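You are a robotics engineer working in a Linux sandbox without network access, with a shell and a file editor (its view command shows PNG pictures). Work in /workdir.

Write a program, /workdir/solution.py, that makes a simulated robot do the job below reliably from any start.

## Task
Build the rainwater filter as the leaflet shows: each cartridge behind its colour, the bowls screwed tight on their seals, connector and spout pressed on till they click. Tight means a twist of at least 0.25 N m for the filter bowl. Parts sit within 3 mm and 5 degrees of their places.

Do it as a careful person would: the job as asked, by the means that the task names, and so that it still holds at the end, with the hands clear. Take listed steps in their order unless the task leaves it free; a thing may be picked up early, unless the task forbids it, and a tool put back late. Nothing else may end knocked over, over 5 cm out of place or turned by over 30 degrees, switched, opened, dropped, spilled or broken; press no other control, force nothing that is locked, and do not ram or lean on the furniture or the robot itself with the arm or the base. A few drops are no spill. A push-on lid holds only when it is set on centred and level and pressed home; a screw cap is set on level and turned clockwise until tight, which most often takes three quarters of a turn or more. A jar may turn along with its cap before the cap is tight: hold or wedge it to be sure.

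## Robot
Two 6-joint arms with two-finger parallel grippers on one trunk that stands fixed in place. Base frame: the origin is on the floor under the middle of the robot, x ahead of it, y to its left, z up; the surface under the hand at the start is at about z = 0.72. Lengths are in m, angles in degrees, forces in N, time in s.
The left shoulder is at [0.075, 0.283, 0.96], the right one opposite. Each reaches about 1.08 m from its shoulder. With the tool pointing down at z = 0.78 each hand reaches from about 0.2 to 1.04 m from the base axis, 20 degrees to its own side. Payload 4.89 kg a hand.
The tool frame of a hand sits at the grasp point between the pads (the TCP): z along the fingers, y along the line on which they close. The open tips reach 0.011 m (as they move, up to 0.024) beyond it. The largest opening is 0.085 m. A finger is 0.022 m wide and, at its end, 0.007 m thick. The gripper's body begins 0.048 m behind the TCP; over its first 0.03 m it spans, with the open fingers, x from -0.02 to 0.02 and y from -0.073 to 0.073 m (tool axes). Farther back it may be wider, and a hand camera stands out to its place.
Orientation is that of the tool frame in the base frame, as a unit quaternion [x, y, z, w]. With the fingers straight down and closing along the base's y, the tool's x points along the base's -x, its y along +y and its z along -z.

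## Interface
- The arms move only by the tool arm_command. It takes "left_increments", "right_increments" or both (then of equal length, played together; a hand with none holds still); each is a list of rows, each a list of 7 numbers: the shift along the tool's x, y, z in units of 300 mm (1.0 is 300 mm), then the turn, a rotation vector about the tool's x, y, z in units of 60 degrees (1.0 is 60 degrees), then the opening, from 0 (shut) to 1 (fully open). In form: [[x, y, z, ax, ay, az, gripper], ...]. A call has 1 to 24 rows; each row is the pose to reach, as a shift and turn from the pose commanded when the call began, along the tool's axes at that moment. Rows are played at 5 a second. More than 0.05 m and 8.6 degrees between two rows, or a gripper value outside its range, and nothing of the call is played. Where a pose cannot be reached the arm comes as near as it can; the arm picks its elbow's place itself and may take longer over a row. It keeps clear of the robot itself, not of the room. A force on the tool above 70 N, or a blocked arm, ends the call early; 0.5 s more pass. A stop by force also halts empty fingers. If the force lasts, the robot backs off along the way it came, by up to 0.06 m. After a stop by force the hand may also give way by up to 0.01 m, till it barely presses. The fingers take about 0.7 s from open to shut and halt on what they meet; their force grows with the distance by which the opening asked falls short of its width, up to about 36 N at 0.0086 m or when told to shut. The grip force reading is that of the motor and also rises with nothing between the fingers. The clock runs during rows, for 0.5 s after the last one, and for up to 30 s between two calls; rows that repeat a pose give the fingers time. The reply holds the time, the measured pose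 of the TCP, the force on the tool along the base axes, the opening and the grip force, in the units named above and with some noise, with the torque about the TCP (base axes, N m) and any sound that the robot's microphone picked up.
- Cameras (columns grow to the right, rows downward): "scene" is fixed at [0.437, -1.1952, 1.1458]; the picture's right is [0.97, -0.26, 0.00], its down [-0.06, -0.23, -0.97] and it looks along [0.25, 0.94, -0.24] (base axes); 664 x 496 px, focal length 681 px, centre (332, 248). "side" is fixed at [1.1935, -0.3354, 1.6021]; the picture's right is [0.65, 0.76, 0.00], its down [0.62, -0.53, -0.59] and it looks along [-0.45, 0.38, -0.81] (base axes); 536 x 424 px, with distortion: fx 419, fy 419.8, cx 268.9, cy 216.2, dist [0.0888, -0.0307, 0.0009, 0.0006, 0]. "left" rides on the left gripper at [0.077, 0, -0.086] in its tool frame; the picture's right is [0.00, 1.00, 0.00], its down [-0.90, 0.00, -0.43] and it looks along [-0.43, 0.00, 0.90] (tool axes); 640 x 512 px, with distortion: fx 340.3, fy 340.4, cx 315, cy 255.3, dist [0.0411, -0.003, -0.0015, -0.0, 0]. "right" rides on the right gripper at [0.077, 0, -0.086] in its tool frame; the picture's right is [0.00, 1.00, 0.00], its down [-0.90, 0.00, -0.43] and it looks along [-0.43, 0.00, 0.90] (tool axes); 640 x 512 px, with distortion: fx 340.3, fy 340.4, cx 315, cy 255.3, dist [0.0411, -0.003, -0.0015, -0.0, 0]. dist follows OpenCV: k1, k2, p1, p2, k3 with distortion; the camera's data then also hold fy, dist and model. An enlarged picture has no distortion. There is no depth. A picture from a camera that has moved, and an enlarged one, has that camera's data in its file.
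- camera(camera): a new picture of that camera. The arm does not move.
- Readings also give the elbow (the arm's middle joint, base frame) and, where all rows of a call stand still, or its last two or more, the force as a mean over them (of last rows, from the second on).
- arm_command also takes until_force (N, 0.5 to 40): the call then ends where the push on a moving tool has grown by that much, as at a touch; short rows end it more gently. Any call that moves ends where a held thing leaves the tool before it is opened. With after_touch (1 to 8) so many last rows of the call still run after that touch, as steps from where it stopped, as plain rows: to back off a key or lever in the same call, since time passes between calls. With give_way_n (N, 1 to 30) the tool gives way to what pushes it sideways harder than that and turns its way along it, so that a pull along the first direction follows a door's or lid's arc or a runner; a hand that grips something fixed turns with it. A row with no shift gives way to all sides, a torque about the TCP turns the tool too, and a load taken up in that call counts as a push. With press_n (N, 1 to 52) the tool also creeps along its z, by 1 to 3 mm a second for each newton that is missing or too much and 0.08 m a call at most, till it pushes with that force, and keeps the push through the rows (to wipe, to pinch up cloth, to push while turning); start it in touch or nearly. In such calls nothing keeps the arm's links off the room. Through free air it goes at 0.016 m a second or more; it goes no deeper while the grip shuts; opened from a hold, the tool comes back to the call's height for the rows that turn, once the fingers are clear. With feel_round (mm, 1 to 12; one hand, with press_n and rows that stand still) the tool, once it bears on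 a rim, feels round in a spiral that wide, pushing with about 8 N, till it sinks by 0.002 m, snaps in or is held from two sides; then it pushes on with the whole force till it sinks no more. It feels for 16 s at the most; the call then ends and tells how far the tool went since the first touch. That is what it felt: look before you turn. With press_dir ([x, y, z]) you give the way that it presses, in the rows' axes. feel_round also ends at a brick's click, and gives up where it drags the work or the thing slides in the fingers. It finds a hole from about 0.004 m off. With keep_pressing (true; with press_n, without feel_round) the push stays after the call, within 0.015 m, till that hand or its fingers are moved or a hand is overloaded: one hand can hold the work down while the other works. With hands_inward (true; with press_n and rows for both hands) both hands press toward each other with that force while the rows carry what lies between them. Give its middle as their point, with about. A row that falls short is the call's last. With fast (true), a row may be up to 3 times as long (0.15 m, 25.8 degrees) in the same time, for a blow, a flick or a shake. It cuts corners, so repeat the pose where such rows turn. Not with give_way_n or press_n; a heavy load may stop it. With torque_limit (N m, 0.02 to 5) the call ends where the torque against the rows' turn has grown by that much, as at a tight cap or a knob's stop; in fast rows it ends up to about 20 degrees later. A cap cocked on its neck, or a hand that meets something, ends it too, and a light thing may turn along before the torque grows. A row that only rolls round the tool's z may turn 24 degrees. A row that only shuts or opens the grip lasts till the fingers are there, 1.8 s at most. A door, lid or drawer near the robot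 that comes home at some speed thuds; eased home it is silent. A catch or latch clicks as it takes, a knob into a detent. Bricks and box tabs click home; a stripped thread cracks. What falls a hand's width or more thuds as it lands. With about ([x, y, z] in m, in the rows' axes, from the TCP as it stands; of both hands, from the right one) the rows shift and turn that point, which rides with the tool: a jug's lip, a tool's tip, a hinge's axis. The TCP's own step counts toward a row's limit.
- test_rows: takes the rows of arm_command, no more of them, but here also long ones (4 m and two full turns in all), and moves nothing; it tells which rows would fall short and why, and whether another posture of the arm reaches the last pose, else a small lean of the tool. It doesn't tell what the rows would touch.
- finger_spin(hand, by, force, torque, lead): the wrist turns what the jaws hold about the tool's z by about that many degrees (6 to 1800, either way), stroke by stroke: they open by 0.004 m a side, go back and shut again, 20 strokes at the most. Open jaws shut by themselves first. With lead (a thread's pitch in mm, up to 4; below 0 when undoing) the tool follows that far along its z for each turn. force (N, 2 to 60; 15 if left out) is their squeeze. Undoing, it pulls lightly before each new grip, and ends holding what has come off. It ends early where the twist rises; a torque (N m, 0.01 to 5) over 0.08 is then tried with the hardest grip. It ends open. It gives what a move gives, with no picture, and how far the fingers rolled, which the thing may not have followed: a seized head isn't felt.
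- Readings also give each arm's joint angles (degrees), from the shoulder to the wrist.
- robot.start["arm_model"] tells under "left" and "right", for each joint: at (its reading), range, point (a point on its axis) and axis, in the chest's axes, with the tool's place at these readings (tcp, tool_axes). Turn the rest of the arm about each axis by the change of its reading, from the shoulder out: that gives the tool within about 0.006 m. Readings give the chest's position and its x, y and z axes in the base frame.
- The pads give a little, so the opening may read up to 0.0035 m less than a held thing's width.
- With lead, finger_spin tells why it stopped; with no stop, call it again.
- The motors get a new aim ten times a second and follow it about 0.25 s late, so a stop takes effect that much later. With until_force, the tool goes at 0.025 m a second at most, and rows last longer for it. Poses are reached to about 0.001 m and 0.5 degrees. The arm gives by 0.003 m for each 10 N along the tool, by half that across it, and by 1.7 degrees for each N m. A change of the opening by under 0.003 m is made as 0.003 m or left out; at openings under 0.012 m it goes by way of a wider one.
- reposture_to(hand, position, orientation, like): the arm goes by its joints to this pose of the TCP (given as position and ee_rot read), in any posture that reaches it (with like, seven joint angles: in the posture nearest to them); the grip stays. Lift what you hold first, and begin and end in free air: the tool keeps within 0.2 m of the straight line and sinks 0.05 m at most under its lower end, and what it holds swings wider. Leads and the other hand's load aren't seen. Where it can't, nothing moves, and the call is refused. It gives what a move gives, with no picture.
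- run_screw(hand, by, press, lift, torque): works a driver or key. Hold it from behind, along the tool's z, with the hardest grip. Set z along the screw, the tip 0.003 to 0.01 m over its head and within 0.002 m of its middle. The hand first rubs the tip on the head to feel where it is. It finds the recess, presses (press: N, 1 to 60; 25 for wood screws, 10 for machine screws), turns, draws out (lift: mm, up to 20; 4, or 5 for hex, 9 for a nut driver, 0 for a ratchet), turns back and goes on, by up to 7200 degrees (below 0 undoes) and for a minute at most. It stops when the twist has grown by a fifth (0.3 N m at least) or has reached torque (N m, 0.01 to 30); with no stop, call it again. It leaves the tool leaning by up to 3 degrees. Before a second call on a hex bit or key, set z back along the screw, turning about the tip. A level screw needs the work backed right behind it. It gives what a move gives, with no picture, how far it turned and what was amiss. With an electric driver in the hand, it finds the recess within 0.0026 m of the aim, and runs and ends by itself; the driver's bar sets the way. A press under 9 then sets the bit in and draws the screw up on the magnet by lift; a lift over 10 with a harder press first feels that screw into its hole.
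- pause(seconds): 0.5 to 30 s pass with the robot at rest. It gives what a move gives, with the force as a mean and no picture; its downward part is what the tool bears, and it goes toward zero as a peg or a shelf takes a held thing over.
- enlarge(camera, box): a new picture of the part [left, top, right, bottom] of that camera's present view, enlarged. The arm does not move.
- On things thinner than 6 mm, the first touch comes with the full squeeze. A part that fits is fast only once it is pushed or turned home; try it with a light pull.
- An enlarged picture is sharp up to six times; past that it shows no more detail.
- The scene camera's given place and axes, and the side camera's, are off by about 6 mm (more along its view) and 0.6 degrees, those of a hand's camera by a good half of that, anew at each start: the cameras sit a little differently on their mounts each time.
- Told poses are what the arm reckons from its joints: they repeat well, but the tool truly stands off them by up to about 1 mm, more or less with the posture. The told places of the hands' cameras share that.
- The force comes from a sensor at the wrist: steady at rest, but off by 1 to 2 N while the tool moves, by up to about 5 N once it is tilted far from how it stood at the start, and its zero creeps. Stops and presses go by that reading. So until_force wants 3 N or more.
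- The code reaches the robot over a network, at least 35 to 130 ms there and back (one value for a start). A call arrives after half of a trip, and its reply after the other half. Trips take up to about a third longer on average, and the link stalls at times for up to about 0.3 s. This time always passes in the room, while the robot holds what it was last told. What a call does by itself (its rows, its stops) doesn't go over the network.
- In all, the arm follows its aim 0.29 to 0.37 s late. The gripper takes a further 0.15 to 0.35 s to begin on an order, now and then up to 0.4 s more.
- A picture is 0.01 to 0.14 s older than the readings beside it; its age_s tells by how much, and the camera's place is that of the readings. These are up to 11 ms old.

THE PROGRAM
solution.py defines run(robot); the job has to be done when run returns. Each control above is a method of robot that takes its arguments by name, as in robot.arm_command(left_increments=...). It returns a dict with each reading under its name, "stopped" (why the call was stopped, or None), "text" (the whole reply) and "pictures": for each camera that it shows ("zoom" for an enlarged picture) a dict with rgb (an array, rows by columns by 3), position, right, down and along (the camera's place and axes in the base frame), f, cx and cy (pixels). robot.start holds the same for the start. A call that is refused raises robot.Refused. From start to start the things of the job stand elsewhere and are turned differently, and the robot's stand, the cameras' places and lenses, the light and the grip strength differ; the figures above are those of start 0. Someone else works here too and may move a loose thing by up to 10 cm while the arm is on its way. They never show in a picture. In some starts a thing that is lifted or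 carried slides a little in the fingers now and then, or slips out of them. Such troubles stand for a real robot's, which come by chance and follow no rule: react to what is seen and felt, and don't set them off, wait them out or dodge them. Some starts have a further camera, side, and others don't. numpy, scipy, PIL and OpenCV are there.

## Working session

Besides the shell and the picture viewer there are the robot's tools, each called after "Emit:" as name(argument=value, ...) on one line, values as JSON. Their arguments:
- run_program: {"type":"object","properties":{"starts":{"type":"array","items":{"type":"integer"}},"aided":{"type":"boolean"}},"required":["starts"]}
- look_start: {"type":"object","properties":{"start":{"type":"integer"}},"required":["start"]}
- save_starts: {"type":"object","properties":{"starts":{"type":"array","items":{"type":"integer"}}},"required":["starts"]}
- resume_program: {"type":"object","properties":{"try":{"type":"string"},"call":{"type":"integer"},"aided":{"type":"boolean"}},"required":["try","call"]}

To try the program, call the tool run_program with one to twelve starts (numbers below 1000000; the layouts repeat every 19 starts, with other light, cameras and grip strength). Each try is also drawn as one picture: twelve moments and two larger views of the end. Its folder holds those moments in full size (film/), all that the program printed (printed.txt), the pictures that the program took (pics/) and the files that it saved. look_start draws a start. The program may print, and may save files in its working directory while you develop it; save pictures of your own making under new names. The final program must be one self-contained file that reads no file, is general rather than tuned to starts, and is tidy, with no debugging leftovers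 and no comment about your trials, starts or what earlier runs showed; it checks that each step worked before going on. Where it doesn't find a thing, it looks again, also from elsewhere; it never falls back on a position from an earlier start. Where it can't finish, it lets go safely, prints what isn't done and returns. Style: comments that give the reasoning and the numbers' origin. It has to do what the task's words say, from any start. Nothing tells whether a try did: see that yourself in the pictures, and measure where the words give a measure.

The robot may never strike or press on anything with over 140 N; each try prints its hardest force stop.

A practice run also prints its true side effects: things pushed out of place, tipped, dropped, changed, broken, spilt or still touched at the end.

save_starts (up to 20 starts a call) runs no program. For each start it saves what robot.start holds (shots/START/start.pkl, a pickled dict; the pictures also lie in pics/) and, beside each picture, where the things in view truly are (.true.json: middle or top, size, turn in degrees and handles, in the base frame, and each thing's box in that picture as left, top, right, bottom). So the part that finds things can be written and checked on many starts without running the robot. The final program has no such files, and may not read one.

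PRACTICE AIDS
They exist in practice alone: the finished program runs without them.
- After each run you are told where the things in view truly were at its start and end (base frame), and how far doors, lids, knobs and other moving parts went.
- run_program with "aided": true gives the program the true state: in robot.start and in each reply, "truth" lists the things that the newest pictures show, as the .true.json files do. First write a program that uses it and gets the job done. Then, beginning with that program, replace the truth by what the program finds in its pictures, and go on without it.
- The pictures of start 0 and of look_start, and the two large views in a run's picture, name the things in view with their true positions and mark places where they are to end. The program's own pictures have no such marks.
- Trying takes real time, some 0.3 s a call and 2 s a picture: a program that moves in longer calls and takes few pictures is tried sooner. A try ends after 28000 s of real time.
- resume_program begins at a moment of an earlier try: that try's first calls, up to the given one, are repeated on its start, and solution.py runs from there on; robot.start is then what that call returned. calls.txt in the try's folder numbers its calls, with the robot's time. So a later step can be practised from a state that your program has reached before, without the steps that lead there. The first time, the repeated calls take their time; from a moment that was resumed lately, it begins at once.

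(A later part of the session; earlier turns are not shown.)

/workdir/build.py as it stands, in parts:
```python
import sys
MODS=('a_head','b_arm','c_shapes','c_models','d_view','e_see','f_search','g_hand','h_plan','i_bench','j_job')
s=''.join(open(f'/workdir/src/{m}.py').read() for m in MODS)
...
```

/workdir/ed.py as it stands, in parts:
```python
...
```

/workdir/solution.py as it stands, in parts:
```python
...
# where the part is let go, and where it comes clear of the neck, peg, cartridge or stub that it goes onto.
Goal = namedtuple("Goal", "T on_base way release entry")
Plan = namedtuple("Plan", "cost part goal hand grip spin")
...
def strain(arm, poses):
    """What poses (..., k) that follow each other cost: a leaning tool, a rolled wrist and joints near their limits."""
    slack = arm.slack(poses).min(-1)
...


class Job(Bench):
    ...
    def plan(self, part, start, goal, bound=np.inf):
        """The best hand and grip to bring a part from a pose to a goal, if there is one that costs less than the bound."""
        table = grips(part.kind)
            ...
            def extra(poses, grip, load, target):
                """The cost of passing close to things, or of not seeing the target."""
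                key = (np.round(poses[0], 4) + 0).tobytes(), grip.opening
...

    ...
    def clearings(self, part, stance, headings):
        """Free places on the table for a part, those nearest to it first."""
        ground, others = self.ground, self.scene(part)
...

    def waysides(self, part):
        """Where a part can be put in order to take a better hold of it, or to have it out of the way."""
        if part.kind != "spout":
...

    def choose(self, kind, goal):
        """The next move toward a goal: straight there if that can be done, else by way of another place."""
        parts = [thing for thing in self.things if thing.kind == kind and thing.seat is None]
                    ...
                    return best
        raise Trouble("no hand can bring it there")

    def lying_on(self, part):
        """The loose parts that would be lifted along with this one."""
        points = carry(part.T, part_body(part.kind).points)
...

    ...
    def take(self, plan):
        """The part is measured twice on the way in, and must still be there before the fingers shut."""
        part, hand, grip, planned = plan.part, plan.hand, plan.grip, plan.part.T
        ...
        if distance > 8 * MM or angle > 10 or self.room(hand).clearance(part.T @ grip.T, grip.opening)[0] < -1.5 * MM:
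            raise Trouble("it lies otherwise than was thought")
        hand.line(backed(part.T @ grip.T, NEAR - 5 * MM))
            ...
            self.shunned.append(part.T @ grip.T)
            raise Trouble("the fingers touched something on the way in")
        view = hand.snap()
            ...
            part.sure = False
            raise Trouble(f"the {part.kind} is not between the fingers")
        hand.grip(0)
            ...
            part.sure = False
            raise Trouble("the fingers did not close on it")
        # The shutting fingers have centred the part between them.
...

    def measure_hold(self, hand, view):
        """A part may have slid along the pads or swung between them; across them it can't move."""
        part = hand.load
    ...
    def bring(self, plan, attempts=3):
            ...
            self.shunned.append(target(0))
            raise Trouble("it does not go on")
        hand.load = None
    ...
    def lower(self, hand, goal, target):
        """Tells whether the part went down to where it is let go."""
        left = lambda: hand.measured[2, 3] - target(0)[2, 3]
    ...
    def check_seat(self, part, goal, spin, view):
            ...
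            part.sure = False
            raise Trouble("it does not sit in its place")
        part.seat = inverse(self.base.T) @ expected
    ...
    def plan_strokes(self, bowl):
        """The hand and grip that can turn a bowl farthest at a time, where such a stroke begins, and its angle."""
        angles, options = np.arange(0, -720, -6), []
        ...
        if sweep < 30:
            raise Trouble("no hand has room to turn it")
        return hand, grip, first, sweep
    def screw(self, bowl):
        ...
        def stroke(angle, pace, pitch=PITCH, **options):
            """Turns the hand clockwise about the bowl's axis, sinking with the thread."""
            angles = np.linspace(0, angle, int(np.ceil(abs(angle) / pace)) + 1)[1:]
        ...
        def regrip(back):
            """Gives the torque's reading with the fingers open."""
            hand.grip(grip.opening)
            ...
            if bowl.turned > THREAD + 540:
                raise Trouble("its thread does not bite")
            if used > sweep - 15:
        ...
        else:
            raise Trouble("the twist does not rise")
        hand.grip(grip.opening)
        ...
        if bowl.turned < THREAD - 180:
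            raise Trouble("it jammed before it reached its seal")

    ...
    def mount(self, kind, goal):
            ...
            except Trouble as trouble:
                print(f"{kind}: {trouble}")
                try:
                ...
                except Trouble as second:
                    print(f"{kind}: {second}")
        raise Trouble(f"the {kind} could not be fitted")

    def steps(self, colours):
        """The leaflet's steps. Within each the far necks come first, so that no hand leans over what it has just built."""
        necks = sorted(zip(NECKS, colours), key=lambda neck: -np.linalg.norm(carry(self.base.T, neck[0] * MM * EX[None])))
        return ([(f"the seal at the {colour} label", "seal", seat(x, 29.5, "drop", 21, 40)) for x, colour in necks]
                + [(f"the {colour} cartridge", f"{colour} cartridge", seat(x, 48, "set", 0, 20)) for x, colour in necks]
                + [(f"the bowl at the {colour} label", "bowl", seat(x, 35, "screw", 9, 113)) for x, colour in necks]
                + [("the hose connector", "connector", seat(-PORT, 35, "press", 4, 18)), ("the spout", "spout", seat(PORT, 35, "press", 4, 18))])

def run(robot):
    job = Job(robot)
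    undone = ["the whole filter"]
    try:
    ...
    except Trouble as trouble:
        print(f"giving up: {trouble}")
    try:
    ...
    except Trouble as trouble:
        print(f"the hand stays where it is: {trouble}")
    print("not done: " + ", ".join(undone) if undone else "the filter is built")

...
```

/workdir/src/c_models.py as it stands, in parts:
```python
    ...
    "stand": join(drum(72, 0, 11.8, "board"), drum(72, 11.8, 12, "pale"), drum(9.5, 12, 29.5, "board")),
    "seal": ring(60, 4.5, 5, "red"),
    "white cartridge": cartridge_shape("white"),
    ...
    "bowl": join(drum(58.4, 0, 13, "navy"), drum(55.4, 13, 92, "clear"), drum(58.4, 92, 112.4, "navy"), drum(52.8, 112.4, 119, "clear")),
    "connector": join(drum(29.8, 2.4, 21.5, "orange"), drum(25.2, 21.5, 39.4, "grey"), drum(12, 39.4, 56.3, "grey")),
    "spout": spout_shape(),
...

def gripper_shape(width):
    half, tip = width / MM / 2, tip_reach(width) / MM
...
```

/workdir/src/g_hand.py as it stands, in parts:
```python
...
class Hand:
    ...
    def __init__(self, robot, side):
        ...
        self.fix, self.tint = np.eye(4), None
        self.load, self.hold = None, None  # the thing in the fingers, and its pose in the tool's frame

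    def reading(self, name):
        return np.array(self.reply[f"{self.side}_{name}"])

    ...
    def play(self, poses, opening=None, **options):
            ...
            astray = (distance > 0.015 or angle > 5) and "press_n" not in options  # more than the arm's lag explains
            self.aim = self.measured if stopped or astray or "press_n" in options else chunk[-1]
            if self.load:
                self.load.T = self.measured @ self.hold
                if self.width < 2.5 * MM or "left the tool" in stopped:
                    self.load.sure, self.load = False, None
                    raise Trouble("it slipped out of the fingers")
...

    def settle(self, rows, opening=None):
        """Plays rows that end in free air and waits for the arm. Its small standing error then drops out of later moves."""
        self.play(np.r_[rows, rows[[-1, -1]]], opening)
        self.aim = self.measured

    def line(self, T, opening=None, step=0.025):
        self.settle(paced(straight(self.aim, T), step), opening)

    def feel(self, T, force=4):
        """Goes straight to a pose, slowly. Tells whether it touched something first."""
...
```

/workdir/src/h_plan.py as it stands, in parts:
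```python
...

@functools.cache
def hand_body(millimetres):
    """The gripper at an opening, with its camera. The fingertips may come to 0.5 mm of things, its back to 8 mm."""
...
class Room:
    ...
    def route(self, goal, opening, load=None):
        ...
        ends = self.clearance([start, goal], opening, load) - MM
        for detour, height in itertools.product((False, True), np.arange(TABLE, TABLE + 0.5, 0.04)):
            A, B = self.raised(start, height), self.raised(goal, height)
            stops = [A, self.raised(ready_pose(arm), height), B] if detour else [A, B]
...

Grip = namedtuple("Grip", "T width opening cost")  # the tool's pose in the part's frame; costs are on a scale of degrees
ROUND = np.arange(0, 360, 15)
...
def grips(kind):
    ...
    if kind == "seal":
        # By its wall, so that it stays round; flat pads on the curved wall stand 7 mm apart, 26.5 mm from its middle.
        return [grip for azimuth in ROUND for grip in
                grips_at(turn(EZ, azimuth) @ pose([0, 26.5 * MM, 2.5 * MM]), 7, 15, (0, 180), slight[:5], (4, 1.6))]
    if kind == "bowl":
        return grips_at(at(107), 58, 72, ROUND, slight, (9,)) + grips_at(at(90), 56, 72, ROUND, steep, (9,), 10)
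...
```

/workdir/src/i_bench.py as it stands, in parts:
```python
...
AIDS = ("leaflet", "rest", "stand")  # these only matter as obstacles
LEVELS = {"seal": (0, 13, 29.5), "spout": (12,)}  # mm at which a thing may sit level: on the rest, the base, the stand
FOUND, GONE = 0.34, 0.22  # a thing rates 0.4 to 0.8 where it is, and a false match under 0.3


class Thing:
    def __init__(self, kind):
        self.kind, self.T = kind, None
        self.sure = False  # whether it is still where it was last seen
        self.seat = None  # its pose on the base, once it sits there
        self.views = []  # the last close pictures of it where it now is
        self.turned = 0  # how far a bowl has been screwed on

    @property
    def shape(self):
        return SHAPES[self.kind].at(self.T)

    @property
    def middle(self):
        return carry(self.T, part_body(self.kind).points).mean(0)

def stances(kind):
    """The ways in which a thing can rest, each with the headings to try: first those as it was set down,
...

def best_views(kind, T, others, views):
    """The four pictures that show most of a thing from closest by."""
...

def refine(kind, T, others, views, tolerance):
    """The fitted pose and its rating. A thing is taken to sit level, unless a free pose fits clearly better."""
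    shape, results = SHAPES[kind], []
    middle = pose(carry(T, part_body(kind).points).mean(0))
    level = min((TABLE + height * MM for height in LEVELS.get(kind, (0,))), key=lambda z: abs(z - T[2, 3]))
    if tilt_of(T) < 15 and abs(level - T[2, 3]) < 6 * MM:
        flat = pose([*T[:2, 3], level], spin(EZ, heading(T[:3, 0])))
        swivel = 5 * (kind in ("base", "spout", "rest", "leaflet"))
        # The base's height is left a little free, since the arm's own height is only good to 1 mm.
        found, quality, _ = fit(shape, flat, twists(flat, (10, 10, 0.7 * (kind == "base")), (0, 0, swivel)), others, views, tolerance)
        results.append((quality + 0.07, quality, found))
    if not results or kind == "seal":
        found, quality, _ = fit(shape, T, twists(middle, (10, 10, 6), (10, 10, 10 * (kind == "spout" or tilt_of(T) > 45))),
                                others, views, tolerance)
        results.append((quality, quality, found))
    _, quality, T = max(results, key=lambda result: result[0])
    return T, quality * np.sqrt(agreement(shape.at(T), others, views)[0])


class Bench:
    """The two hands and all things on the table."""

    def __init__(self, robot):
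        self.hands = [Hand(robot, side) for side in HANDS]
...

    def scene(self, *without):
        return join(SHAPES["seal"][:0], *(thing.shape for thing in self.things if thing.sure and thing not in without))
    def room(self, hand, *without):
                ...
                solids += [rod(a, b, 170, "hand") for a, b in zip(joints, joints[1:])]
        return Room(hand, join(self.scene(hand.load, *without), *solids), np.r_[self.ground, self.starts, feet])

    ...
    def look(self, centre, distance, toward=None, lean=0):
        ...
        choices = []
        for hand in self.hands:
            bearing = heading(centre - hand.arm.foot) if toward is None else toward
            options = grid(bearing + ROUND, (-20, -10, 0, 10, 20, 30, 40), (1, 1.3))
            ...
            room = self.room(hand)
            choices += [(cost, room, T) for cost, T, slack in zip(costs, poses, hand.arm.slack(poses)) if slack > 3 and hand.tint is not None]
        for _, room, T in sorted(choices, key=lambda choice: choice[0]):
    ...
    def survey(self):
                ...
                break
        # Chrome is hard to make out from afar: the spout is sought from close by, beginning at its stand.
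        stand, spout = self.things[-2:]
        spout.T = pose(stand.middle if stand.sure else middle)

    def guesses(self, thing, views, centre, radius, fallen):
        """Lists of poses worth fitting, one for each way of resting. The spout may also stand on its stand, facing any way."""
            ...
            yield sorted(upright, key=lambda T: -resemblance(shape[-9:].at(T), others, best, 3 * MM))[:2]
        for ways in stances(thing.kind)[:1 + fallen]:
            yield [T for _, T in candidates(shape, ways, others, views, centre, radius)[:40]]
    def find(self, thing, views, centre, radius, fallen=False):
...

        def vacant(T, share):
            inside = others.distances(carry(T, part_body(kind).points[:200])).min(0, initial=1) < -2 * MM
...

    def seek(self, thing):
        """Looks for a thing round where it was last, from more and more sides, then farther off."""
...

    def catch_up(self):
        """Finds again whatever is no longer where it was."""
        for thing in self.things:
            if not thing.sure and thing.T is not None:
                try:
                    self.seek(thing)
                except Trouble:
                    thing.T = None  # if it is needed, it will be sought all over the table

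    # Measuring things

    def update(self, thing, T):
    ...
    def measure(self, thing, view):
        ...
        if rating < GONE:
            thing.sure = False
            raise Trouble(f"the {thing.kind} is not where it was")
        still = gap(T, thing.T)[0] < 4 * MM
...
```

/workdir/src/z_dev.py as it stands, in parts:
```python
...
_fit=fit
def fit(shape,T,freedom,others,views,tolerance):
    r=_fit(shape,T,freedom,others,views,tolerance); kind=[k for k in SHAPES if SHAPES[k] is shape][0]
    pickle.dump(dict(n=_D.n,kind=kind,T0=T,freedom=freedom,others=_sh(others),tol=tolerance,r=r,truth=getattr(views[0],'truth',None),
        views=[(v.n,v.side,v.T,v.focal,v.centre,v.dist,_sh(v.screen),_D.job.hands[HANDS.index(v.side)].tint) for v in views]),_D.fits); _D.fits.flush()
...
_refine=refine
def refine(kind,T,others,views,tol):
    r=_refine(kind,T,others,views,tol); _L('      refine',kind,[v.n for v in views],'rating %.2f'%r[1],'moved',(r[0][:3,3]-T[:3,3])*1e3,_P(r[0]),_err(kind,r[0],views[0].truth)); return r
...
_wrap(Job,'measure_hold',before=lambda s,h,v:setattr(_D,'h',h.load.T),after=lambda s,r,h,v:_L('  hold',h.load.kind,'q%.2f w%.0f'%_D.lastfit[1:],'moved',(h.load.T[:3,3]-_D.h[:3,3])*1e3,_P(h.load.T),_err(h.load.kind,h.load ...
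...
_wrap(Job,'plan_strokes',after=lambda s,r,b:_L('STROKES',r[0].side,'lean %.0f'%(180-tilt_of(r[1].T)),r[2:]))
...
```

```bash
cd /workdir; python3 - <<'E'
from ed import *
sub('c_models','ring(60, 4.5, 5, "red")','ring(59.4, 4.4, 4.5, "red")')
# ---- hand
sub('g_hand','''        self.load, self.hold = None, None  # the thing in the fingers, and its pose in the tool's frame
''','''        self.load, self.hold = None, None  # the thing in the fingers, and its pose in the tool's frame
        self.rests = 0  # how often the arm has come to rest since its aim was last lost
        self.sounds = ""
''')
sub('g_hand','''            self.aim = self.measured if stopped or astray or "press_n" in options else chunk[-1]
''','''            self.aim, self.rests = (self.measured, 0) if stopped or astray or "press_n" in options else (chunk[-1], self.rests)
            self.sounds += "".join(line for line in self.reply["text"].splitlines() if "heard" in line)
''')
sub('g_hand','''self.load.sure, self.load = False, None''','''self.load.lose()
                    self.load = None''')
cut('g_hand','    def settle','    def line','''    def settle(self, rows, opening=None):
        """Plays rows that end in free air and waits for the arm. It stops some 0.4 mm off, differently each time:
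        the mean over its last stops tells the commanded pose best."""
        self.play(np.r_[rows, rows[[-1, -1]]], opening)
        self.rests += 1
        self.aim = blend(self.aim, self.measured, [1 / min(self.rests, 4)])[0]

''')
cut('g_hand','    def feel','    def grip','''    def feel(self, T, force=4, step=4 * MM):
        """Goes straight to a pose, slowly. Tells whether it touched something first."""
        rows = paced(straight(self.aim, T), step, 2)
        return self.play(np.r_[rows, rows[[-1]]], until_force=force)

    def press(self, force, rows):
        """Pushes straight down, however the tool stands."""
        self.play(self.aim[None].repeat(rows, 0), press_n=force, press_dir=(-self.aim[2, :3]).tolist())

''')
# ---- plan
sub('h_plan','''        for detour, height in itertools.product((False, True), np.arange(TABLE, TABLE + 0.5, 0.04)):
''','''        # An empty hand passes over the tallest part (133 mm) in case one has been moved; a load stays low in case it slips.
        lowest = TABLE + 0.18 * (not load and gap(start, goal)[0] > 0.15)
        for detour, height in itertools.product((False, True), np.arange(lowest, TABLE + 0.5, 0.04)):
''')
cut('h_plan','Grip = namedtuple','@functools.cache\ndef grips','''# The tool's pose in the part's frame; the fingers' distance on the part and before; how much deeper than planned
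# they may go if nothing stops them; and a cost, on a scale of degrees.
Grip = namedtuple("Grip", "T width opening spare cost")
ROUND = np.arange(0, 360, 15)


def grips_at(place, width, opening, azimuths, leans, bites, cost=0):
    """Grips on a round piece that runs along the place's z. A bite is how far (mm) the tips reach past the place."""
    return [Grip(backed(place @ pose(rotation=pointing(azimuth, lean)), tip_reach(width * MM) - bite * MM),
                 width * MM, opening * MM, min(bites[0] - bite, 2.5) * MM, cost + 1.5 * (bites[0] - bite))
            for azimuth, lean, bite in itertools.product(azimuths, leans, bites)]


''')
cut('h_plan','        # By its wall','    if kind == "bowl"','''        # By its wall, so that it stays round; flat pads on the curved wall stand 7 mm apart, 26.3 mm from its middle.
        # The wall is low: with much of a lean one corner of the inner pad would miss it.
        return [grip for azimuth in ROUND for lean in slight[:3] for grip in
                grips_at(turn(EZ, azimuth) @ pose([0, 26.3 * MM, 2.3 * MM]), 7, 15, (0, 180), [lean], (4, 1.6), 2 * abs(lean))]
''')
# ---- bench
cut('i_bench','LEVELS = ','FOUND, GONE','''# Heights (mm) at which a thing may stand level: first where it is set out, then where it may land on the base or in its place.
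LEVELS = {"seal": (13, 0, 29.5), "bowl": (0, 29, 44), "connector": (0, 29, 46), "spout": (12, 0, 29, 39),
          **{f"{colour} cartridge": (0, 29, 48) for colour in ("white", "blue", "black")}}
''')
cut('i_bench','class Thing','    @property\n    def shape','''class Thing:
    def __init__(self, kind):
        self.kind, self.T = kind, None
        self.sure = False  # whether it is still where it was last seen
        self.missed = False  # whether it has yet to be looked for
        self.seat = None  # its pose on the base, once it sits there
        self.views = []  # the last close pictures of it where it now is
        self.turned = 0  # how far a bowl has been screwed on
        self.clicked = False

    def lose(self):
        self.sure, self.missed, self.views = False, True, []

''')
cut('i_bench','def stances','def best_views','''def raised_by(millimetres, rotation=np.eye(3)):
    return pose((TABLE + millimetres * MM) * EZ, rotation)


def flat_spout(side):
    """On either side, the spout lies on the rim of its socket and the top of its arch."""
    return raised_by(13.4, spin(EX, side * 94))


def stances(kind):
    """The ways in which a thing can rest, each with the headings to try: first those as it is set out,
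    then those of a part that has fallen. A lying spout may be propped up at either end."""
    headings = np.arange(0, *{"base": (180, 4), "rest": (180, 4), "leaflet": (360, 5), "spout": (360, 8)}.get(kind, (1,)))
    level = [(raised_by(height), headings) for height in LEVELS.get(kind, (0,))]
    if kind in ("base", "seal", *AIDS):
        return [level]
    if kind == "spout":
        propped = [raised_by(height, spin(EX, side * slope)) for side in (-1, 1) for height, slope in ((27, 100), (10, 76))]
        return [[(T, headings) for T in (flat_spout(-1), flat_spout(1), *propped)], level]
    return [level[:1], level[1:], [(raised_by(SHAPES[kind].halves[0, 0] / MM, spin(EX, 90)), np.arange(0, 360, 12))]]


''')
cut('i_bench','def refine','class Bench','''def refine(kind, T, others, views, tolerance):
    """The fitted pose and its rating. A thing is taken to rest flat, unless a free pose fits clearly better."""
    shape, results = SHAPES[kind], []
    middle = pose(carry(T, part_body(kind).points).mean(0))
    if kind == "spout" and tilt_of(T) > 45:
        flat, axis = flat_spout(np.sign(T[2, 1])), 2
    else:
        flat, axis = min(map(raised_by, LEVELS.get(kind, (0,))), key=lambda level: abs(level[2, 3] - T[2, 3])), 0
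    flat = pose([*T[:2, 3], 0]) @ turn(EZ, heading(T[:3, axis]) - heading(flat[:3, axis])) @ flat
    if gap(flat, T)[0] < 6 * MM and gap(flat, T)[1] < 15:
        swivel = 5 * (kind in ("base", "spout", "rest", "leaflet"))
        # The base's height is left a little free, since the arm's own height is only good to 1 mm.
        found, quality, _ = fit(shape, flat, twists(middle, (10, 10, 0.7 * (kind == "base")), (0, 0, swivel)), others, views, tolerance)
        results.append((quality + 0.07, quality, found))
    if not results or kind == "seal" or axis:
        found, quality, _ = fit(shape, T, twists(middle, (10, 10, 6), (10, 10, 10 * (kind == "spout" or tilt_of(T) > 45))),
                                others, views, tolerance)
        results.append((quality, quality, found))
    _, quality, T = max(results, key=lambda result: result[0])
    return T, quality * np.sqrt(agreement(shape.at(T), others, views)[0])


''')
sub('i_bench','''        return Room(hand, join(self.scene(hand.load, *without), *solids)''','''        # What could not be found again still counts as an obstacle where it was last seen.
        solids += [thing.shape for thing in self.things if not (thing.sure or thing.missed or thing.T is None or thing in without)]
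        return Room(hand, join(self.scene(hand.load, *without), *solids)''')
sub('i_bench','''        spout.T = pose(stand.middle if stand.sure else middle)
''','''        spout.T = pose(stand.middle if stand.sure else middle)
        spout.lose()
''')
sub('i_bench','stances(thing.kind)[:1 + fallen]','stances(thing.kind)[:None if fallen else 1]')
cut('i_bench','        def vacant','    def seek','''        def possible(T, share, slack):
            """Whether it would touch the table or some other thing there, without being inside one."""
            points = carry(T, part_body(kind).points[:400])
            distances = np.minimum(others.distances(points).min(0, initial=1), points[:, 2] - TABLE)
            return distances.min() < slack and (distances < -3 * MM).mean() < share and all(gap(T, twin)[0] > 0.02 for twin in twins)

        for guesses in self.guesses(thing, views, centre, radius, fallen):
            results = []
            for T in [T for T in guesses if possible(T, 0.3, 0.02)][:8 if kind == "spout" else 3]:
                best = best_views(kind, T, others, views)
                T, rating = refine(kind, T, others, best, 0.012)
                # A seal rests on the seal rest, which is only sought after it.
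                if rating > FOUND and possible(T, 0.1, 0.02 if kind == "seal" else 4 * MM) and agreement(SHAPES[kind].at(T), others, best)[1] > 40:
                    results.append((rating, T, best))
            if results:
                _, T, best = max(results, key=lambda result: result[0])
                self.update(thing, T)
                thing.sure, thing.missed, thing.views = True, False, best[:2]
                ground = np.r_[self.ground, carry(T, part_body(kind).points)]
                self.ground = ground[ConvexHull(ground[:, :2]).vertices]
                return True
        return False

''')
cut('i_bench','    def catch_up','    # Measuring things','''    def catch_up(self):
        """Finds again whatever is no longer where it was."""
        for thing in self.things:
            if thing.missed:
                try:
                    self.seek(thing)
                except Trouble as trouble:
                    print(trouble)
                    thing.missed = False

''')
sub('i_bench','''            thing.sure = False
            raise Trouble(f"the {thing.kind} is not where it was")''','''            thing.lose()
            raise Trouble(f"the {thing.kind} is not where it was")''')
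sub('i_bench','''                    thing.sure = False
        if any(not thing.sure and thing.T is not None for thing in self.things):''','''                    thing.lose()
        if any(thing.missed for thing in self.things):''')
E
cat > src/j_job.py <<'E'


# ---------------------------------------------------------------------------------------------
# The job
# ---------------------------------------------------------------------------------------------

# A goal is a pose on the base or on the table, and the way of getting there. Its two heights are over that pose:
# where the part is let go, and where it comes clear of the neck, peg, cartridge or stub that it goes onto.
Goal = namedtuple("Goal", "T on_base way release entry")
Plan = namedtuple("Plan", "cost part origin goal hand grip spin")
HOVER, NEAR, RETREAT = 0.1, 0.045, 0.07  # how far back the hand looks twice before it grips, and goes after it lets go
PITCH, THREAD = 3 * MM, 1080  # a bowl sinks 3 mm a turn and meets its seal after three turns
TIGHT = 0.42  # N m: well over the 0.25 that are asked, given a reading that is good to 0.05
ATTEMPTS = 10


def on_base(x, z, way, release, entry):
    return Goal(pose([x * MM, 0, z * MM]), True, way, release * MM, entry * MM)


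def on_table(T):
    return Goal(T, False, "set", 0, 0.02)


def strain(arm, poses):
    """What poses (..., k) that follow each other cost: a leaning tool, a rolled wrist and joints near their limits."""
    slack = arm.slack(poses).min(-1)
    cost = 180 - tilt_of(poses[..., 0, :, :]) + abs(arm.angles(poses[..., 0, :, :])[..., 5]) / 15 + 2 * np.maximum(10 - slack, 0)
    return np.where(slack > 0, cost, np.inf)


class Job(Bench):
    def __init__(self, robot):
        super().__init__(robot)
        self.shunned = []  # tool poses at which something went wrong, so that a new attempt is a different one

    def where(self, goal):
        return self.base.T @ goal.T if goal.on_base else goal.T

    # Planning

    def plan(self, part, start, goal, bound=np.inf):
        """The best hand and grip to bring a part from a pose to a goal, if there is one that costs less than the bound."""
        table = grips(part.kind)
        G = np.array([grip.T for grip in table])
        spins = turn(EZ, [0] if part.kind == "spout" else ROUND)
        picks, places = start @ G, (self.where(goal) @ spins)[:, None] @ G
        low, high = goal.release, goal.entry + 0.02
        sinking = -8 * MM * (goal.way == "press")  # the fingers may slide that far under the push
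        picks = np.stack([picks, backed(picks, NEAR / 2), backed(picks, NEAR), backed(picks, HOVER), shifted(picks, 0.04 * EZ)], -3)
        places = np.stack([shifted(places, height * EZ) for height in (low + sinking, (low + high) / 2, high)]
                          + [backed(shifted(places, low * EZ), RETREAT)], -3)
        best = None
        for hand in self.able():
            whole, room = self.room(hand, part), self.room(hand, part)
            whole.scene = join(room.scene, SHAPES[part.kind].at(start))
            costs = strain(hand.arm, picks) + 1.5 * strain(hand.arm, places) + [grip.cost for grip in table] + 15 * (hand is not self.hand)
            for T in self.shunned:
                for poses in (picks[..., 0, :, :], places[..., 0, :, :]):
                    distance, angle = gap(T, poses)
                    costs = costs + 25 * ((distance < 0.03) & (angle < 25))
            known = {}

            def extra(poses, grip, load, target):
                """The cost of passing close to things, or of not seeing the target."""
                key = (np.round(poses[0], 4) + 0).tobytes(), grip.opening
                if key not in known:
                    around, opening = (room, grip.width + 2 * MM) if load else (whole, grip.opening)
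                    clear = around.clearance(poses[0], opening)[0]
                    if clear > 0:
                        clear = min(clear, around.clearance(poses[1:4], opening).min() + MM,
                                    room.clearance(poses[0], grip.width)[0], room.clearance(poses[2], grip.width, load)[0] + MM)
                    eye = (poses[2] @ hand.mount)[:3, 3]
                    hidden = room.scene.cast(eye, unit(target - eye)[None])[0][0] < np.linalg.norm(target - eye) - 0.025
                    known[key] = 3 * max(0, 6 - clear / MM) + 10 * hidden if clear > 0 else np.inf
                return known[key]

            for flat in np.argsort(costs, axis=None):
                s, g = divmod(flat, len(table))
                cost, grip = costs[s, g], table[g]
                if cost >= bound:
                    break
                if sound(part.kind, g, goal.way == "press"):
                    cost += extra(picks[g], grip, None, picks[g, 0, :3, 3])
                    if cost < bound:
                        cost += extra(places[s, g], grip, (part.kind, inverse(grip.T)), self.where(goal)[:3, 3])
                    if cost < bound:
                        bound, best = cost, Plan(cost, part, start, goal, hand, grip, spins[s])
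        return best

    def clearings(self, part, stance, headings):
        """Free places on the table for a part, those nearest to it first."""
        ground, others = self.ground, self.scene(part)
        edges = ConvexHull(ground[:, :2]).equations
        spots = grid(*(np.arange(low, high, 0.04) for low, high in zip(ground.min(0)[:2], ground.max(0)[:2])), [0])
        poses = (pose(spots)[:, None] @ turn(EZ, headings) @ stance).reshape(-1, 4, 4)
        points, free = part_body(part.kind).centres, []
        for T in sorted(poses, key=lambda T: np.linalg.norm(T[:3, 3] - part.T[:3, 3])):
            placed = carry(T, points)
            apart = all(gap(T, other)[0] > 0.1 or gap(T, other)[1] > 20 for other in free)
            if apart and (placed[:, :2] @ edges[:, :2].T + edges[:, 2]).max() < 0 and others.distances(placed).min() > 0.025:
                free.append(T)
                yield on_table(T)

    def waysides(self, part):
        """Where a part can be put in order to take a better hold of it, or to have it out of the way."""
        if part.kind != "spout":
            return itertools.islice(self.clearings(part, raised_by(0), [0]), 12)
        stance = flat_spout(np.sign(part.T[2, 1])) if tilt_of(part.T) > 45 else raised_by(0)
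        return itertools.islice(self.clearings(part, stance, ROUND[::2]), 36)

    def choose(self, kind, goal):
        """The next move toward a goal: straight there if that can be done, else by way of another place."""
        parts = [thing for thing in self.things if thing.kind == kind and thing.seat is None]
        if not any(part.sure for part in parts):
            self.seek(parts[0])
        parts = [part for part in parts if part.sure]
        best = None
        for part in parts:
            if not self.lying_on(part):
                best = self.plan(part, part.T, goal, best.cost if best else np.inf) or best
        if best:
            return best
        for part in parts:
            for burden in self.lying_on(part):
                for stop in self.waysides(burden):
                    if best := self.plan(burden, burden.T, stop):
                        return best
            # The spout can also stand on its outlet, not yet pressed, while the hand changes its grip.
            turned = [goal._replace(T=goal.T @ turn(EZ, side * angle), way="slide") for angle in range(0, 121, 20)
                      for side in (1, -1) if kind == "spout" and tilt_of(part.T) > 45]
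            stops = turned + list(self.waysides(part))
            for stop in stops:
                if self.plan(part, shifted(self.where(stop), stop.release * EZ), goal) and (best := self.plan(part, part.T, stop)):
                    return best
            for stop in stops[len(turned):]:
                if best := self.plan(part, part.T, stop):
                    return best
        for part in parts:
            part.lose()  # perhaps it was seen wrongly
        raise Trouble("no hand can bring it there")

    def lying_on(self, part):
        """The loose parts that would be lifted along with this one."""
        points = carry(part.T, part_body(part.kind).points)
        above = np.concatenate([points + height * EZ for height in (0.006, 0.012, 0.018)])
        return [thing for thing in self.things[1:] if thing.sure and thing.seat is None and thing is not part and thing.kind not in AIDS
                and thing.shape.distances(above).min() < min(-MM, thing.shape.distances(points - 0.006 * EZ).min())]

    # Taking and bringing

    def take(self, plan):
        """The part is measured twice on the way in, and must still be there before the fingers shut."""
        part, hand, grip = plan.part, plan.hand, plan.grip
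        self.travel(hand, backed(part.T @ grip.T, HOVER), grip.opening)
        view = hand.snap()
        self.measure(part, view)
        self.review(view, part)
        hand.line(backed(part.T @ grip.T, NEAR))
        self.measure(part, hand.snap())
        distance, angle = gap(plan.origin, part.T)
        target = part.T @ grip.T
        if distance > 8 * MM or angle > 10 or self.room(hand).clearance(target, grip.opening)[0] < -1.5 * MM:
            raise Trouble("it lies otherwise than was thought")
        hand.line(backed(target, NEAR - 5 * MM))
        if hand.feel(backed(target, -grip.spare)) and (inverse(hand.measured) @ target)[2, 3] > 2.5 * MM:
            self.shunned.append(target)
            part.lose()
            raise Trouble("the fingers touched something on the way in")
        share, points = agreement(part.shape, self.scene(part), [hand.snap()])
        if points > 20 and share < 0.3:
            part.lose()
            raise Trouble(f"the {part.kind} is not between the fingers")
        hand.grip(0)
        if not -4 * MM < hand.width - grip.width < 3 * MM or hand.width < 3 * MM:
            self.shunned.append(target)
            hand.grip(grip.opening)
            part.lose()
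            raise Trouble("the fingers did not close on it")
        # The shutting fingers have centred the part between them.
        off = (inverse(hand.measured) @ target)[1, 3]
        hand.load, hand.hold = part, pose([0, -off, 0]) @ inverse(hand.measured) @ part.T
        part.views = []
        hand.line(shifted(hand.aim, 0.04 * EZ), step=0.015)

    def measure_hold(self, hand, view):
        """A part may have slid along the pads or swung between them; across them it can't move."""
        part = hand.load
        pads = backed(hand.measured, -0.015)
        freedom = twists(pads, (2, 0.3, 2), (0.3, 1.5, 0.3))
        if part.kind == "spout":
            freedom = np.r_[freedom, twists(part.T, (0, 0, 0), (0, 0, 3))]
        T, quality, weight = fit(SHAPES[part.kind], part.T, freedom, self.scene(part), [view], 5 * MM)
        if weight > 15 and quality > GONE:
            part.T, hand.hold = T, inverse(hand.measured) @ T

    def bring(self, plan):
        """Just over its goal the part is measured together with the base, so that the camera's errors cancel."""
        part, goal, hand = plan.part, plan.goal, plan.hand
        target = lambda height: shifted(self.where(goal) @ plan.spin @ inverse(hand.hold), height * EZ)
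        for _ in range(2):
            self.travel(hand, target(goal.entry + 0.02))
            view = hand.snap()
            if goal.on_base:
                self.measure(self.base, view)
            self.measure_hold(hand, view if part.kind not in ("connector", "spout") else hand.snap(part.T[:3, 3] + 0.03 * EZ, 0.05))
            hand.line(target(goal.entry + 0.008))
            if self.lower(hand, goal, target):
                break
            hand.line(target(goal.entry + 0.02), step=0.01)
        else:
            self.shunned.append(target(0))
            raise Trouble("it does not go on")
        hand.load = None
        part.T = shifted(self.where(goal) @ plan.spin, goal.release * (goal.way in ("screw", "slide")) * EZ)
        hand.grip(plan.grip.width + 5.2 * MM)  # no wider than needed: inside a seal the finger has the peg at its back
        hand.line(backed(hand.aim, RETREAT), step=0.015)

    def lower(self, hand, goal, target):
        """Tells whether the part went down to where it is let go."""
        left = lambda: hand.measured[2, 3] - target(0)[2, 3]
        hand.sounds = ""
        if goal.way in ("drop", "screw"):
            # A seal is let go where the inner finger meets the top of the neck, and drops round it.
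            hand.feel(target(goal.release - 5 * MM), step=3 * MM)
            return left() < goal.release + 4 * MM
        if not self.slide_on(hand, goal, target, left):
            return False
        if goal.way == "press":
            hand.load.clicked = self.press_home(hand)
            return hand.load.clicked
        if goal.way == "slide":
            hand.press(11, 10)  # enough for the stub's friction, too little for the click
        elif left() > goal.release:
            hand.feel(target(goal.release - 4 * MM))
        return left() < goal.release + 4 * MM

    def slide_on(self, hand, goal, target, left):
        """A hole finds its peg or stub from 1 mm off. If the part stops on the rim it is lifted and tried nearby,
        most of all along the camera's line of sight, where the measurement is least sure."""
        ahead = unit((hand.aim @ hand.mount)[:3, 2] * [1, 1, 0])
        for forward, aside in sorted(grid(range(-3, 4), (0, -1, 1)), key=lambda steps: np.hypot(*steps * [1, 1.6]))[:15]:
            shift = 1.2 * MM * (forward * ahead + aside * np.cross(EZ, ahead))
            hand.line(shifted(target(goal.entry + 3 * MM), shift), step=5 * MM)
            if hand.feel(shifted(target(goal.entry - 6 * MM), shift), step=2.5 * MM):
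                hand.press(7, 6)
            if left() < goal.entry - 4 * MM:
                return True
            hand.line(shifted(hand.aim, (goal.entry + 3 * MM - left()) * EZ), step=5 * MM)
        return False

    @staticmethod
    def press_home(hand):
        """Push fits take up to 24 N. The click tells that one is home; if none is heard, it must stand a pull
        that is harder than the stub's friction."""
        for force in (28, 34, 40):
            hand.press(force, 14)
            if "snap" in hand.sounds or "click" in hand.sounds:
                return True
        hand.press(1, 8)
        return hand.feel(shifted(hand.aim, 8 * MM * EZ), 12, MM)

    # Seeing that a part sits in its place

    def occupant(self, kind, goal):
        """The part that has reached a goal, if any: a seal counts once it is round its peg, a push fit once it has clicked."""
        for part in self.things:
            if part.kind == kind and part.sure and (part.clicked or goal.way != "press"):
                off = (inverse(self.where(goal)) @ part.T)[:3, 3]
                if np.hypot(*off[:2]) < 0.022 and off[2] < 0.02 if kind == "seal" else (
                        np.hypot(*off[:2]) < 5 * MM and off[2] < goal.release + 4 * MM and tilt_of(part.T) < 6):
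                    return part

    def finish(self, part, goal):
        if goal.way == "drop":
            self.settle_seal(part, goal)
        elif part.seat is None and goal.way != "press":
            self.measure(part, self.look(part.middle, 0.2))
            if self.occupant(part.kind, goal) is not part:
                raise Trouble("it does not sit in its place")
        if part.seat is None:
            part.seat = shifted(goal.T, goal.release * (goal.way == "screw") * EZ)
            self.update(self.base, self.base.T)
        if goal.way == "screw":
            self.screw(part)

    def seal_pose(self, seal, home, view):
        """Seated, or leaning on the neck in any direction? The pose that explains the most red pixels wins."""
        shape, others, red = SHAPES["seal"], self.scene(seal), list(PAINTS).index("red")
        leaning = [home @ turn(EZ, angle) @ pose([off * MM, 0, high * MM]) @ turn(EY, tilt)
                   for off, high, tilt in ((2, 8, 16), (10, 11, 22)) for angle in ROUND[::3]]
        poses = [fit(shape, T, twists(T, (4, 4, 2), (5, 5, 0)), others, [view], 5 * MM)[0] for T in (home, *leaning)]
        side = np.arange(-48, 49, 1.5)
        points = carry(home, grid(side, side, [8]) * MM)
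        seen = likeness(sample(view.colours, view.project(points)), [red]) > 0.4
        drawn = [render(join(shape.at(T), others, view.screen), view.eye, points)[2] == red for T in poses]
        overlaps = [(mask & seen).sum() / max((mask | seen).sum(), 1) for mask in drawn]
        if max(overlaps) < 0.35:
            seal.lose()
            raise Trouble("it is not on its neck")
        return poses[np.argmax(overlaps)]

    def settle_seal(self, seal, goal):
        """A seal has under 1 mm of play on its neck, and often stays leaning on the edge. If it is off centre
        a fingertip pushes its low side in; if it is wedged, one presses its high side down to the neck's top."""
        pressed = False
        for _ in range(6):
            view = self.look(self.where(goal)[:3, 3], 0.2)
            self.measure(self.base, view)
            home = self.where(goal)
            seal.T = self.seal_pose(seal, home, view)
            off = seal.T[:3, 3] - home[:3, 3]
            if tilt_of(seal.T) < 5 and np.linalg.norm(off) < 3 * MM:
                return
            low = unit((off + 0.05 * seal.T[:3, 2]) * [1, 1, 0])
            pressed = off @ low < 4 * MM and not pressed
            # The shut tips are 14 mm thick, the seal's rim is 30 mm from its middle, the neck's top 16 mm over its seat.
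            if pressed:
                self.poke(seal, home[:3, 3] - 0.026 * low + 0.027 * EZ, -0.016 * EZ, low, 12)
            else:
                start = 0.041 + max(off @ low, 0)
                self.poke(seal, home[:3, 3] + start * low + 1.2 * MM * EZ, (0.035 - start) * low, low, 3)
        raise Trouble("it stays leaning on its neck")

    def poke(self, part, start, stroke, facing, force):
        """The shut fingertips go down to a point, and from there along a stroke until they push with the force."""
        options = grid(heading(facing) + np.array([90, -90, 70, -70, 110, -110]), (0, 8, -8, 16, -16))
        poses = backed(pose(start, pointing(*options.T)), tip_reach(0))
        poses = shifted(poses, 0.011 * abs(np.sin(np.radians(options[:, 1:]))) * EZ)  # leaning, a tip's corner is lower
        choices = []
        for hand in self.able():
            room = self.room(hand, part)
            costs = strain(hand.arm, np.stack([poses, backed(poses, NEAR)], 1)) + abs(abs(wrap(options[:, 0] - heading(facing))) - 90)
            choices += [(cost + 15 * (hand is not self.hand) - 5 * min(clear / MM, 0), hand, T)
                        for cost, T, clear in zip(costs, poses, room.clearance(shifted(poses, 2 * MM * EZ), 0))]
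        cost, hand, T = min(choices, key=lambda choice: choice[0])
        if cost == np.inf:
            raise Trouble("no hand can reach it")
        self.travel(hand, backed(T, NEAR), 0)
        hand.feel(T)
        hand.feel(shifted(hand.aim, stroke), force, 1.5 * MM)
        hand.line(shifted(hand.aim, -2 * MM * unit(stroke)))
        hand.line(backed(hand.aim, NEAR))

    # Screwing

    def plan_strokes(self, bowl):
        """The hand and grip that can turn a bowl farthest at a time, where such a stroke begins, and its angle."""
        angles, options = np.arange(0, -720, -6), []
        for hand, lean in itertools.product(self.able(), (0, 8, -8, 16, -16, 24, -24)):
            grip = grips_at(pose([0, 0, 0.107]), 58, 68, [0], [lean], [9])[0]
            poses = bowl.T @ turn(EZ, angles[:60]) @ grip.T
            free = np.minimum(hand.arm.slack(poses), hand.arm.slack(backed(poses, NEAR))) > 1
            lowest = shifted(poses[free], -PITCH * (THREAD - bowl.turned) / 360 * EZ)
            if free.any():
                free[free] = self.room(hand, bowl).clearance(lowest, grip.opening) > 0
            run = 0
            for i, is_free in enumerate(np.r_[free, free]):
                run = min(run + 1, 56) * is_free
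                sweep = 6 * (run - 1)
                options.append((sweep / (1 + abs(lean) / 10) * (1 if hand is self.hand else 0.6), hand, grip, angles[i] + sweep, sweep))
        _, hand, grip, first, sweep = max(options, key=lambda option: option[0])
        if sweep < 30:
            raise Trouble("no hand has room to turn it")
        return hand, grip, first, sweep

    def screw(self, bowl):
        hand, grip, first, sweep = self.plan_strokes(bowl)
        start = lambda: bowl.T @ turn(EZ, first) @ grip.T
        quick = 23 if tilt_of(grip.T) > 179 else 7.5  # only a pure roll may take 24 degrees a row

        def stroke(angle, pace, pitch=PITCH, **options):
            """Turns the hand clockwise about the bowl's axis, sinking with the thread."""
            angles = np.linspace(0, angle, int(np.ceil(abs(angle) / pace)) + 1)[1:]
            before = hand.aim @ inverse(grip.T)
            poses = before @ pose(-pitch / 360 * angles[:, None] * EZ, spin(EZ, -angles)) @ grip.T
            stopped = hand.play(np.r_[poses, poses[[-1]]], **options)
            done = angle + wrap(-heading((inverse(before) @ hand.measured @ inverse(grip.T))[:3, 0]) - angle)
            done -= 360 * (done > angle + 10)
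            if pitch:
                bowl.turned += done
                bowl.seat = shifted(bowl.seat, -pitch * done / 360 * EZ)
                self.update(self.base, self.base.T)
            return stopped, done

        def regrip(back):
            """Gives the torque's reading with the fingers open."""
            hand.grip(grip.opening)
            if back:
                stroke(-back, quick, 0)
            hand.line(start())
            zero = hand.reading("torque")[2]
            hand.grip(0)
            if abs(hand.width - grip.width) > 4 * MM:
                raise Trouble("the fingers did not close on it")
            return zero

        self.travel(hand, backed(start(), NEAR), grip.opening)
        self.measure(self.base, hand.snap())
        if hand.feel(start()):
            raise Trouble("the fingers touched something on the way in")
        used, snug = 0, False
        regrip(0)
        while not snug:
            if bowl.turned > THREAD + 540:
                raise Trouble("its thread does not bite")
            if used > sweep - 15:
                regrip(used)
                used = 0
            # A stop takes 0.3 s and the twist rises by 0.07 N m a degree, so the last quarter turn is made slowly.
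            free = THREAD - 90 - bowl.turned
            angle, pace = (min(sweep - used, free), quick) if free > 10 else (min(sweep - used, 66), 3)
            snug, done = stroke(angle, pace, torque_limit=0.15 if pace == 3 else 0.25)
            used += done
        zero = regrip(used)
        for _ in range(min(20, sweep // 2)):
            stroke(1.5, 1)
            if hand.reading("torque")[2] - zero > TIGHT:
                break
        else:
            raise Trouble("the twist does not rise")
        hand.grip(grip.opening)
        hand.line(backed(hand.aim, NEAR))
        if bowl.turned < THREAD - 180:
            raise Trouble("it jammed before it reached its seal")

    # The steps

    def put_down(self, plan):
        """A part that is still held goes back to where it came from, or else to any free place."""
        hand, part = plan.hand, plan.part
        for goal in itertools.chain([on_table(plan.origin)], self.waysides(part)):
            spins = turn(EZ, [0] if part.kind == "spout" or goal.T is plan.origin else ROUND)
            tools = goal.T @ spins @ inverse(hand.hold)
            costs = strain(hand.arm, np.stack([tools, shifted(tools, 0.04 * EZ), backed(tools, RETREAT)], 1))
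            best = np.argmin(costs)
            if costs[best] < np.inf and self.room(hand).clearance(tools[best], hand.width)[0] > -3 * MM:
                try:
                    return self.bring(plan._replace(goal=goal, spin=spins[best]))
                except Trouble:
                    if not hand.load:
                        raise
        raise Trouble("there is no place to put it down")

    def recover(self, plan):
        """Leaves the hand empty and clear of things."""
        hand = self.hand
        if hand.load:
            self.put_down(plan)
        if hand.aim[2, 3] < TABLE + 0.25:
            if hand.opening < hand.width + 3 * MM and hand.width > 3 * MM:
                hand.grip(hand.width + 0.01)
            back = backed(hand.aim, 0.04)
            hand.line(back if hand.arm.slack(back) > 0 else self.room(hand).raised(hand.aim, hand.aim[2, 3] + 0.04), step=0.015)

    def mount(self, kind, goal):
        plan = None
        for _ in range(ATTEMPTS):
            try:
                if not self.hand.load:
                    self.catch_up()
                    if not self.occupant(kind, goal):
                        plan = self.choose(kind, goal)
                        self.take(plan)
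                if self.hand.load:
                    self.bring(plan)
                    if plan.goal is not goal:
                        self.measure(plan.part, self.look(plan.part.middle, 0.2))
                if part := self.occupant(kind, goal):
                    return self.finish(part, goal)
            except Trouble as trouble:
                print(f"{kind}: {trouble}")
                try:
                    self.recover(plan)
                except Trouble as second:
                    print(f"{kind}: {second}")
        raise Trouble(f"the {kind} could not be fitted")

    def steps(self, colours):
        """The leaflet's steps. Within each the far necks come first, so that no hand leans over what it has just built."""
        necks = sorted(zip(NECKS, colours), key=lambda neck: -np.linalg.norm(carry(self.base.T, neck[0] * MM * EX[None])))
        return ([(f"the seal at the {colour} label", "seal", on_base(x, 29.5, "drop", 21, 40)) for x, colour in necks]
                + [(f"the {colour} cartridge", f"{colour} cartridge", on_base(x, 48, "set", 0, 20)) for x, colour in necks]
                + [(f"the bowl at the {colour} label", "bowl", on_base(x, 35, "screw", 9, 113)) for x, colour in necks]
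                + [("the hose connector", "connector", on_base(-PORT, 35, "press", 4, 18)),
                   ("the spout", "spout", on_base(PORT, 35, "press", 4, 18))])


def run(robot):
    job = Job(robot)
    undone = ["the whole filter"]
    try:
        job.survey()
        if not job.base.sure:
            job.seek(job.base)
        steps = job.steps(job.read_labels())
        undone = [name for name, _, _ in steps]
        for name, kind, goal in steps:
            job.mount(kind, goal)
            undone.remove(name)
    except Trouble as trouble:
        print(f"giving up: {trouble}")
    try:
        job.park()
    except Trouble as trouble:
        print(f"the hand stays where it is: {trouble}")
    print("not done: " + ", ".join(undone) if undone else "the filter is built")
E
python3 - <<'E'
from ed import *
sub('i_bench','''    def scene(self, *without):''','''    def able(self):
        """The hands whose cameras can be trusted, the one at work first."""
        return sorted((hand for hand in self.hands if hand.tint is not None), key=lambda hand: hand is not self.hand)

    def scene(self, *without):''')
sub('i_bench','''        for hand in self.hands:
            bearing =''','''        for hand in self.able():
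            bearing =''')
sub('i_bench',''' if slack > 3 and hand.tint is not None]''',''' if slack > 3]''')
cut('z_dev',"_wrap(Job,'check_seat'","_wrap(Job,'choose'",'''_wrap(Job,'seal_pose',after=lambda s,r,p,home,v:_L('  sealpose','off',(r[:3,3]-home[:3,3])*1e3,'tilt %.1f'%tilt_of(r),_err('seal',r)))
_wrap(Job,'finish',after=lambda s,r,p,g:_L('  DONE',p.kind,p.turned,_err(p.kind,p.T)))
_wrap(Job,'poke',before=lambda s,p,a,b,c,f:_L('  POKE',f))
''')
sub('z_dev',"def fit(shape,T,freedom,others,views,tolerance):\n","def fit(shape,T,freedom,others,views,tolerance):\n    if len(freedom)==6 and abs(np.linalg.norm(freedom[0,:3])-0.004)<1e-6 and tilt_of(T)>1: return _fit(shape,T,freedom,others,views,tolerance)\n")
E
python3 build.py survey
```

```text
1941 lines
```

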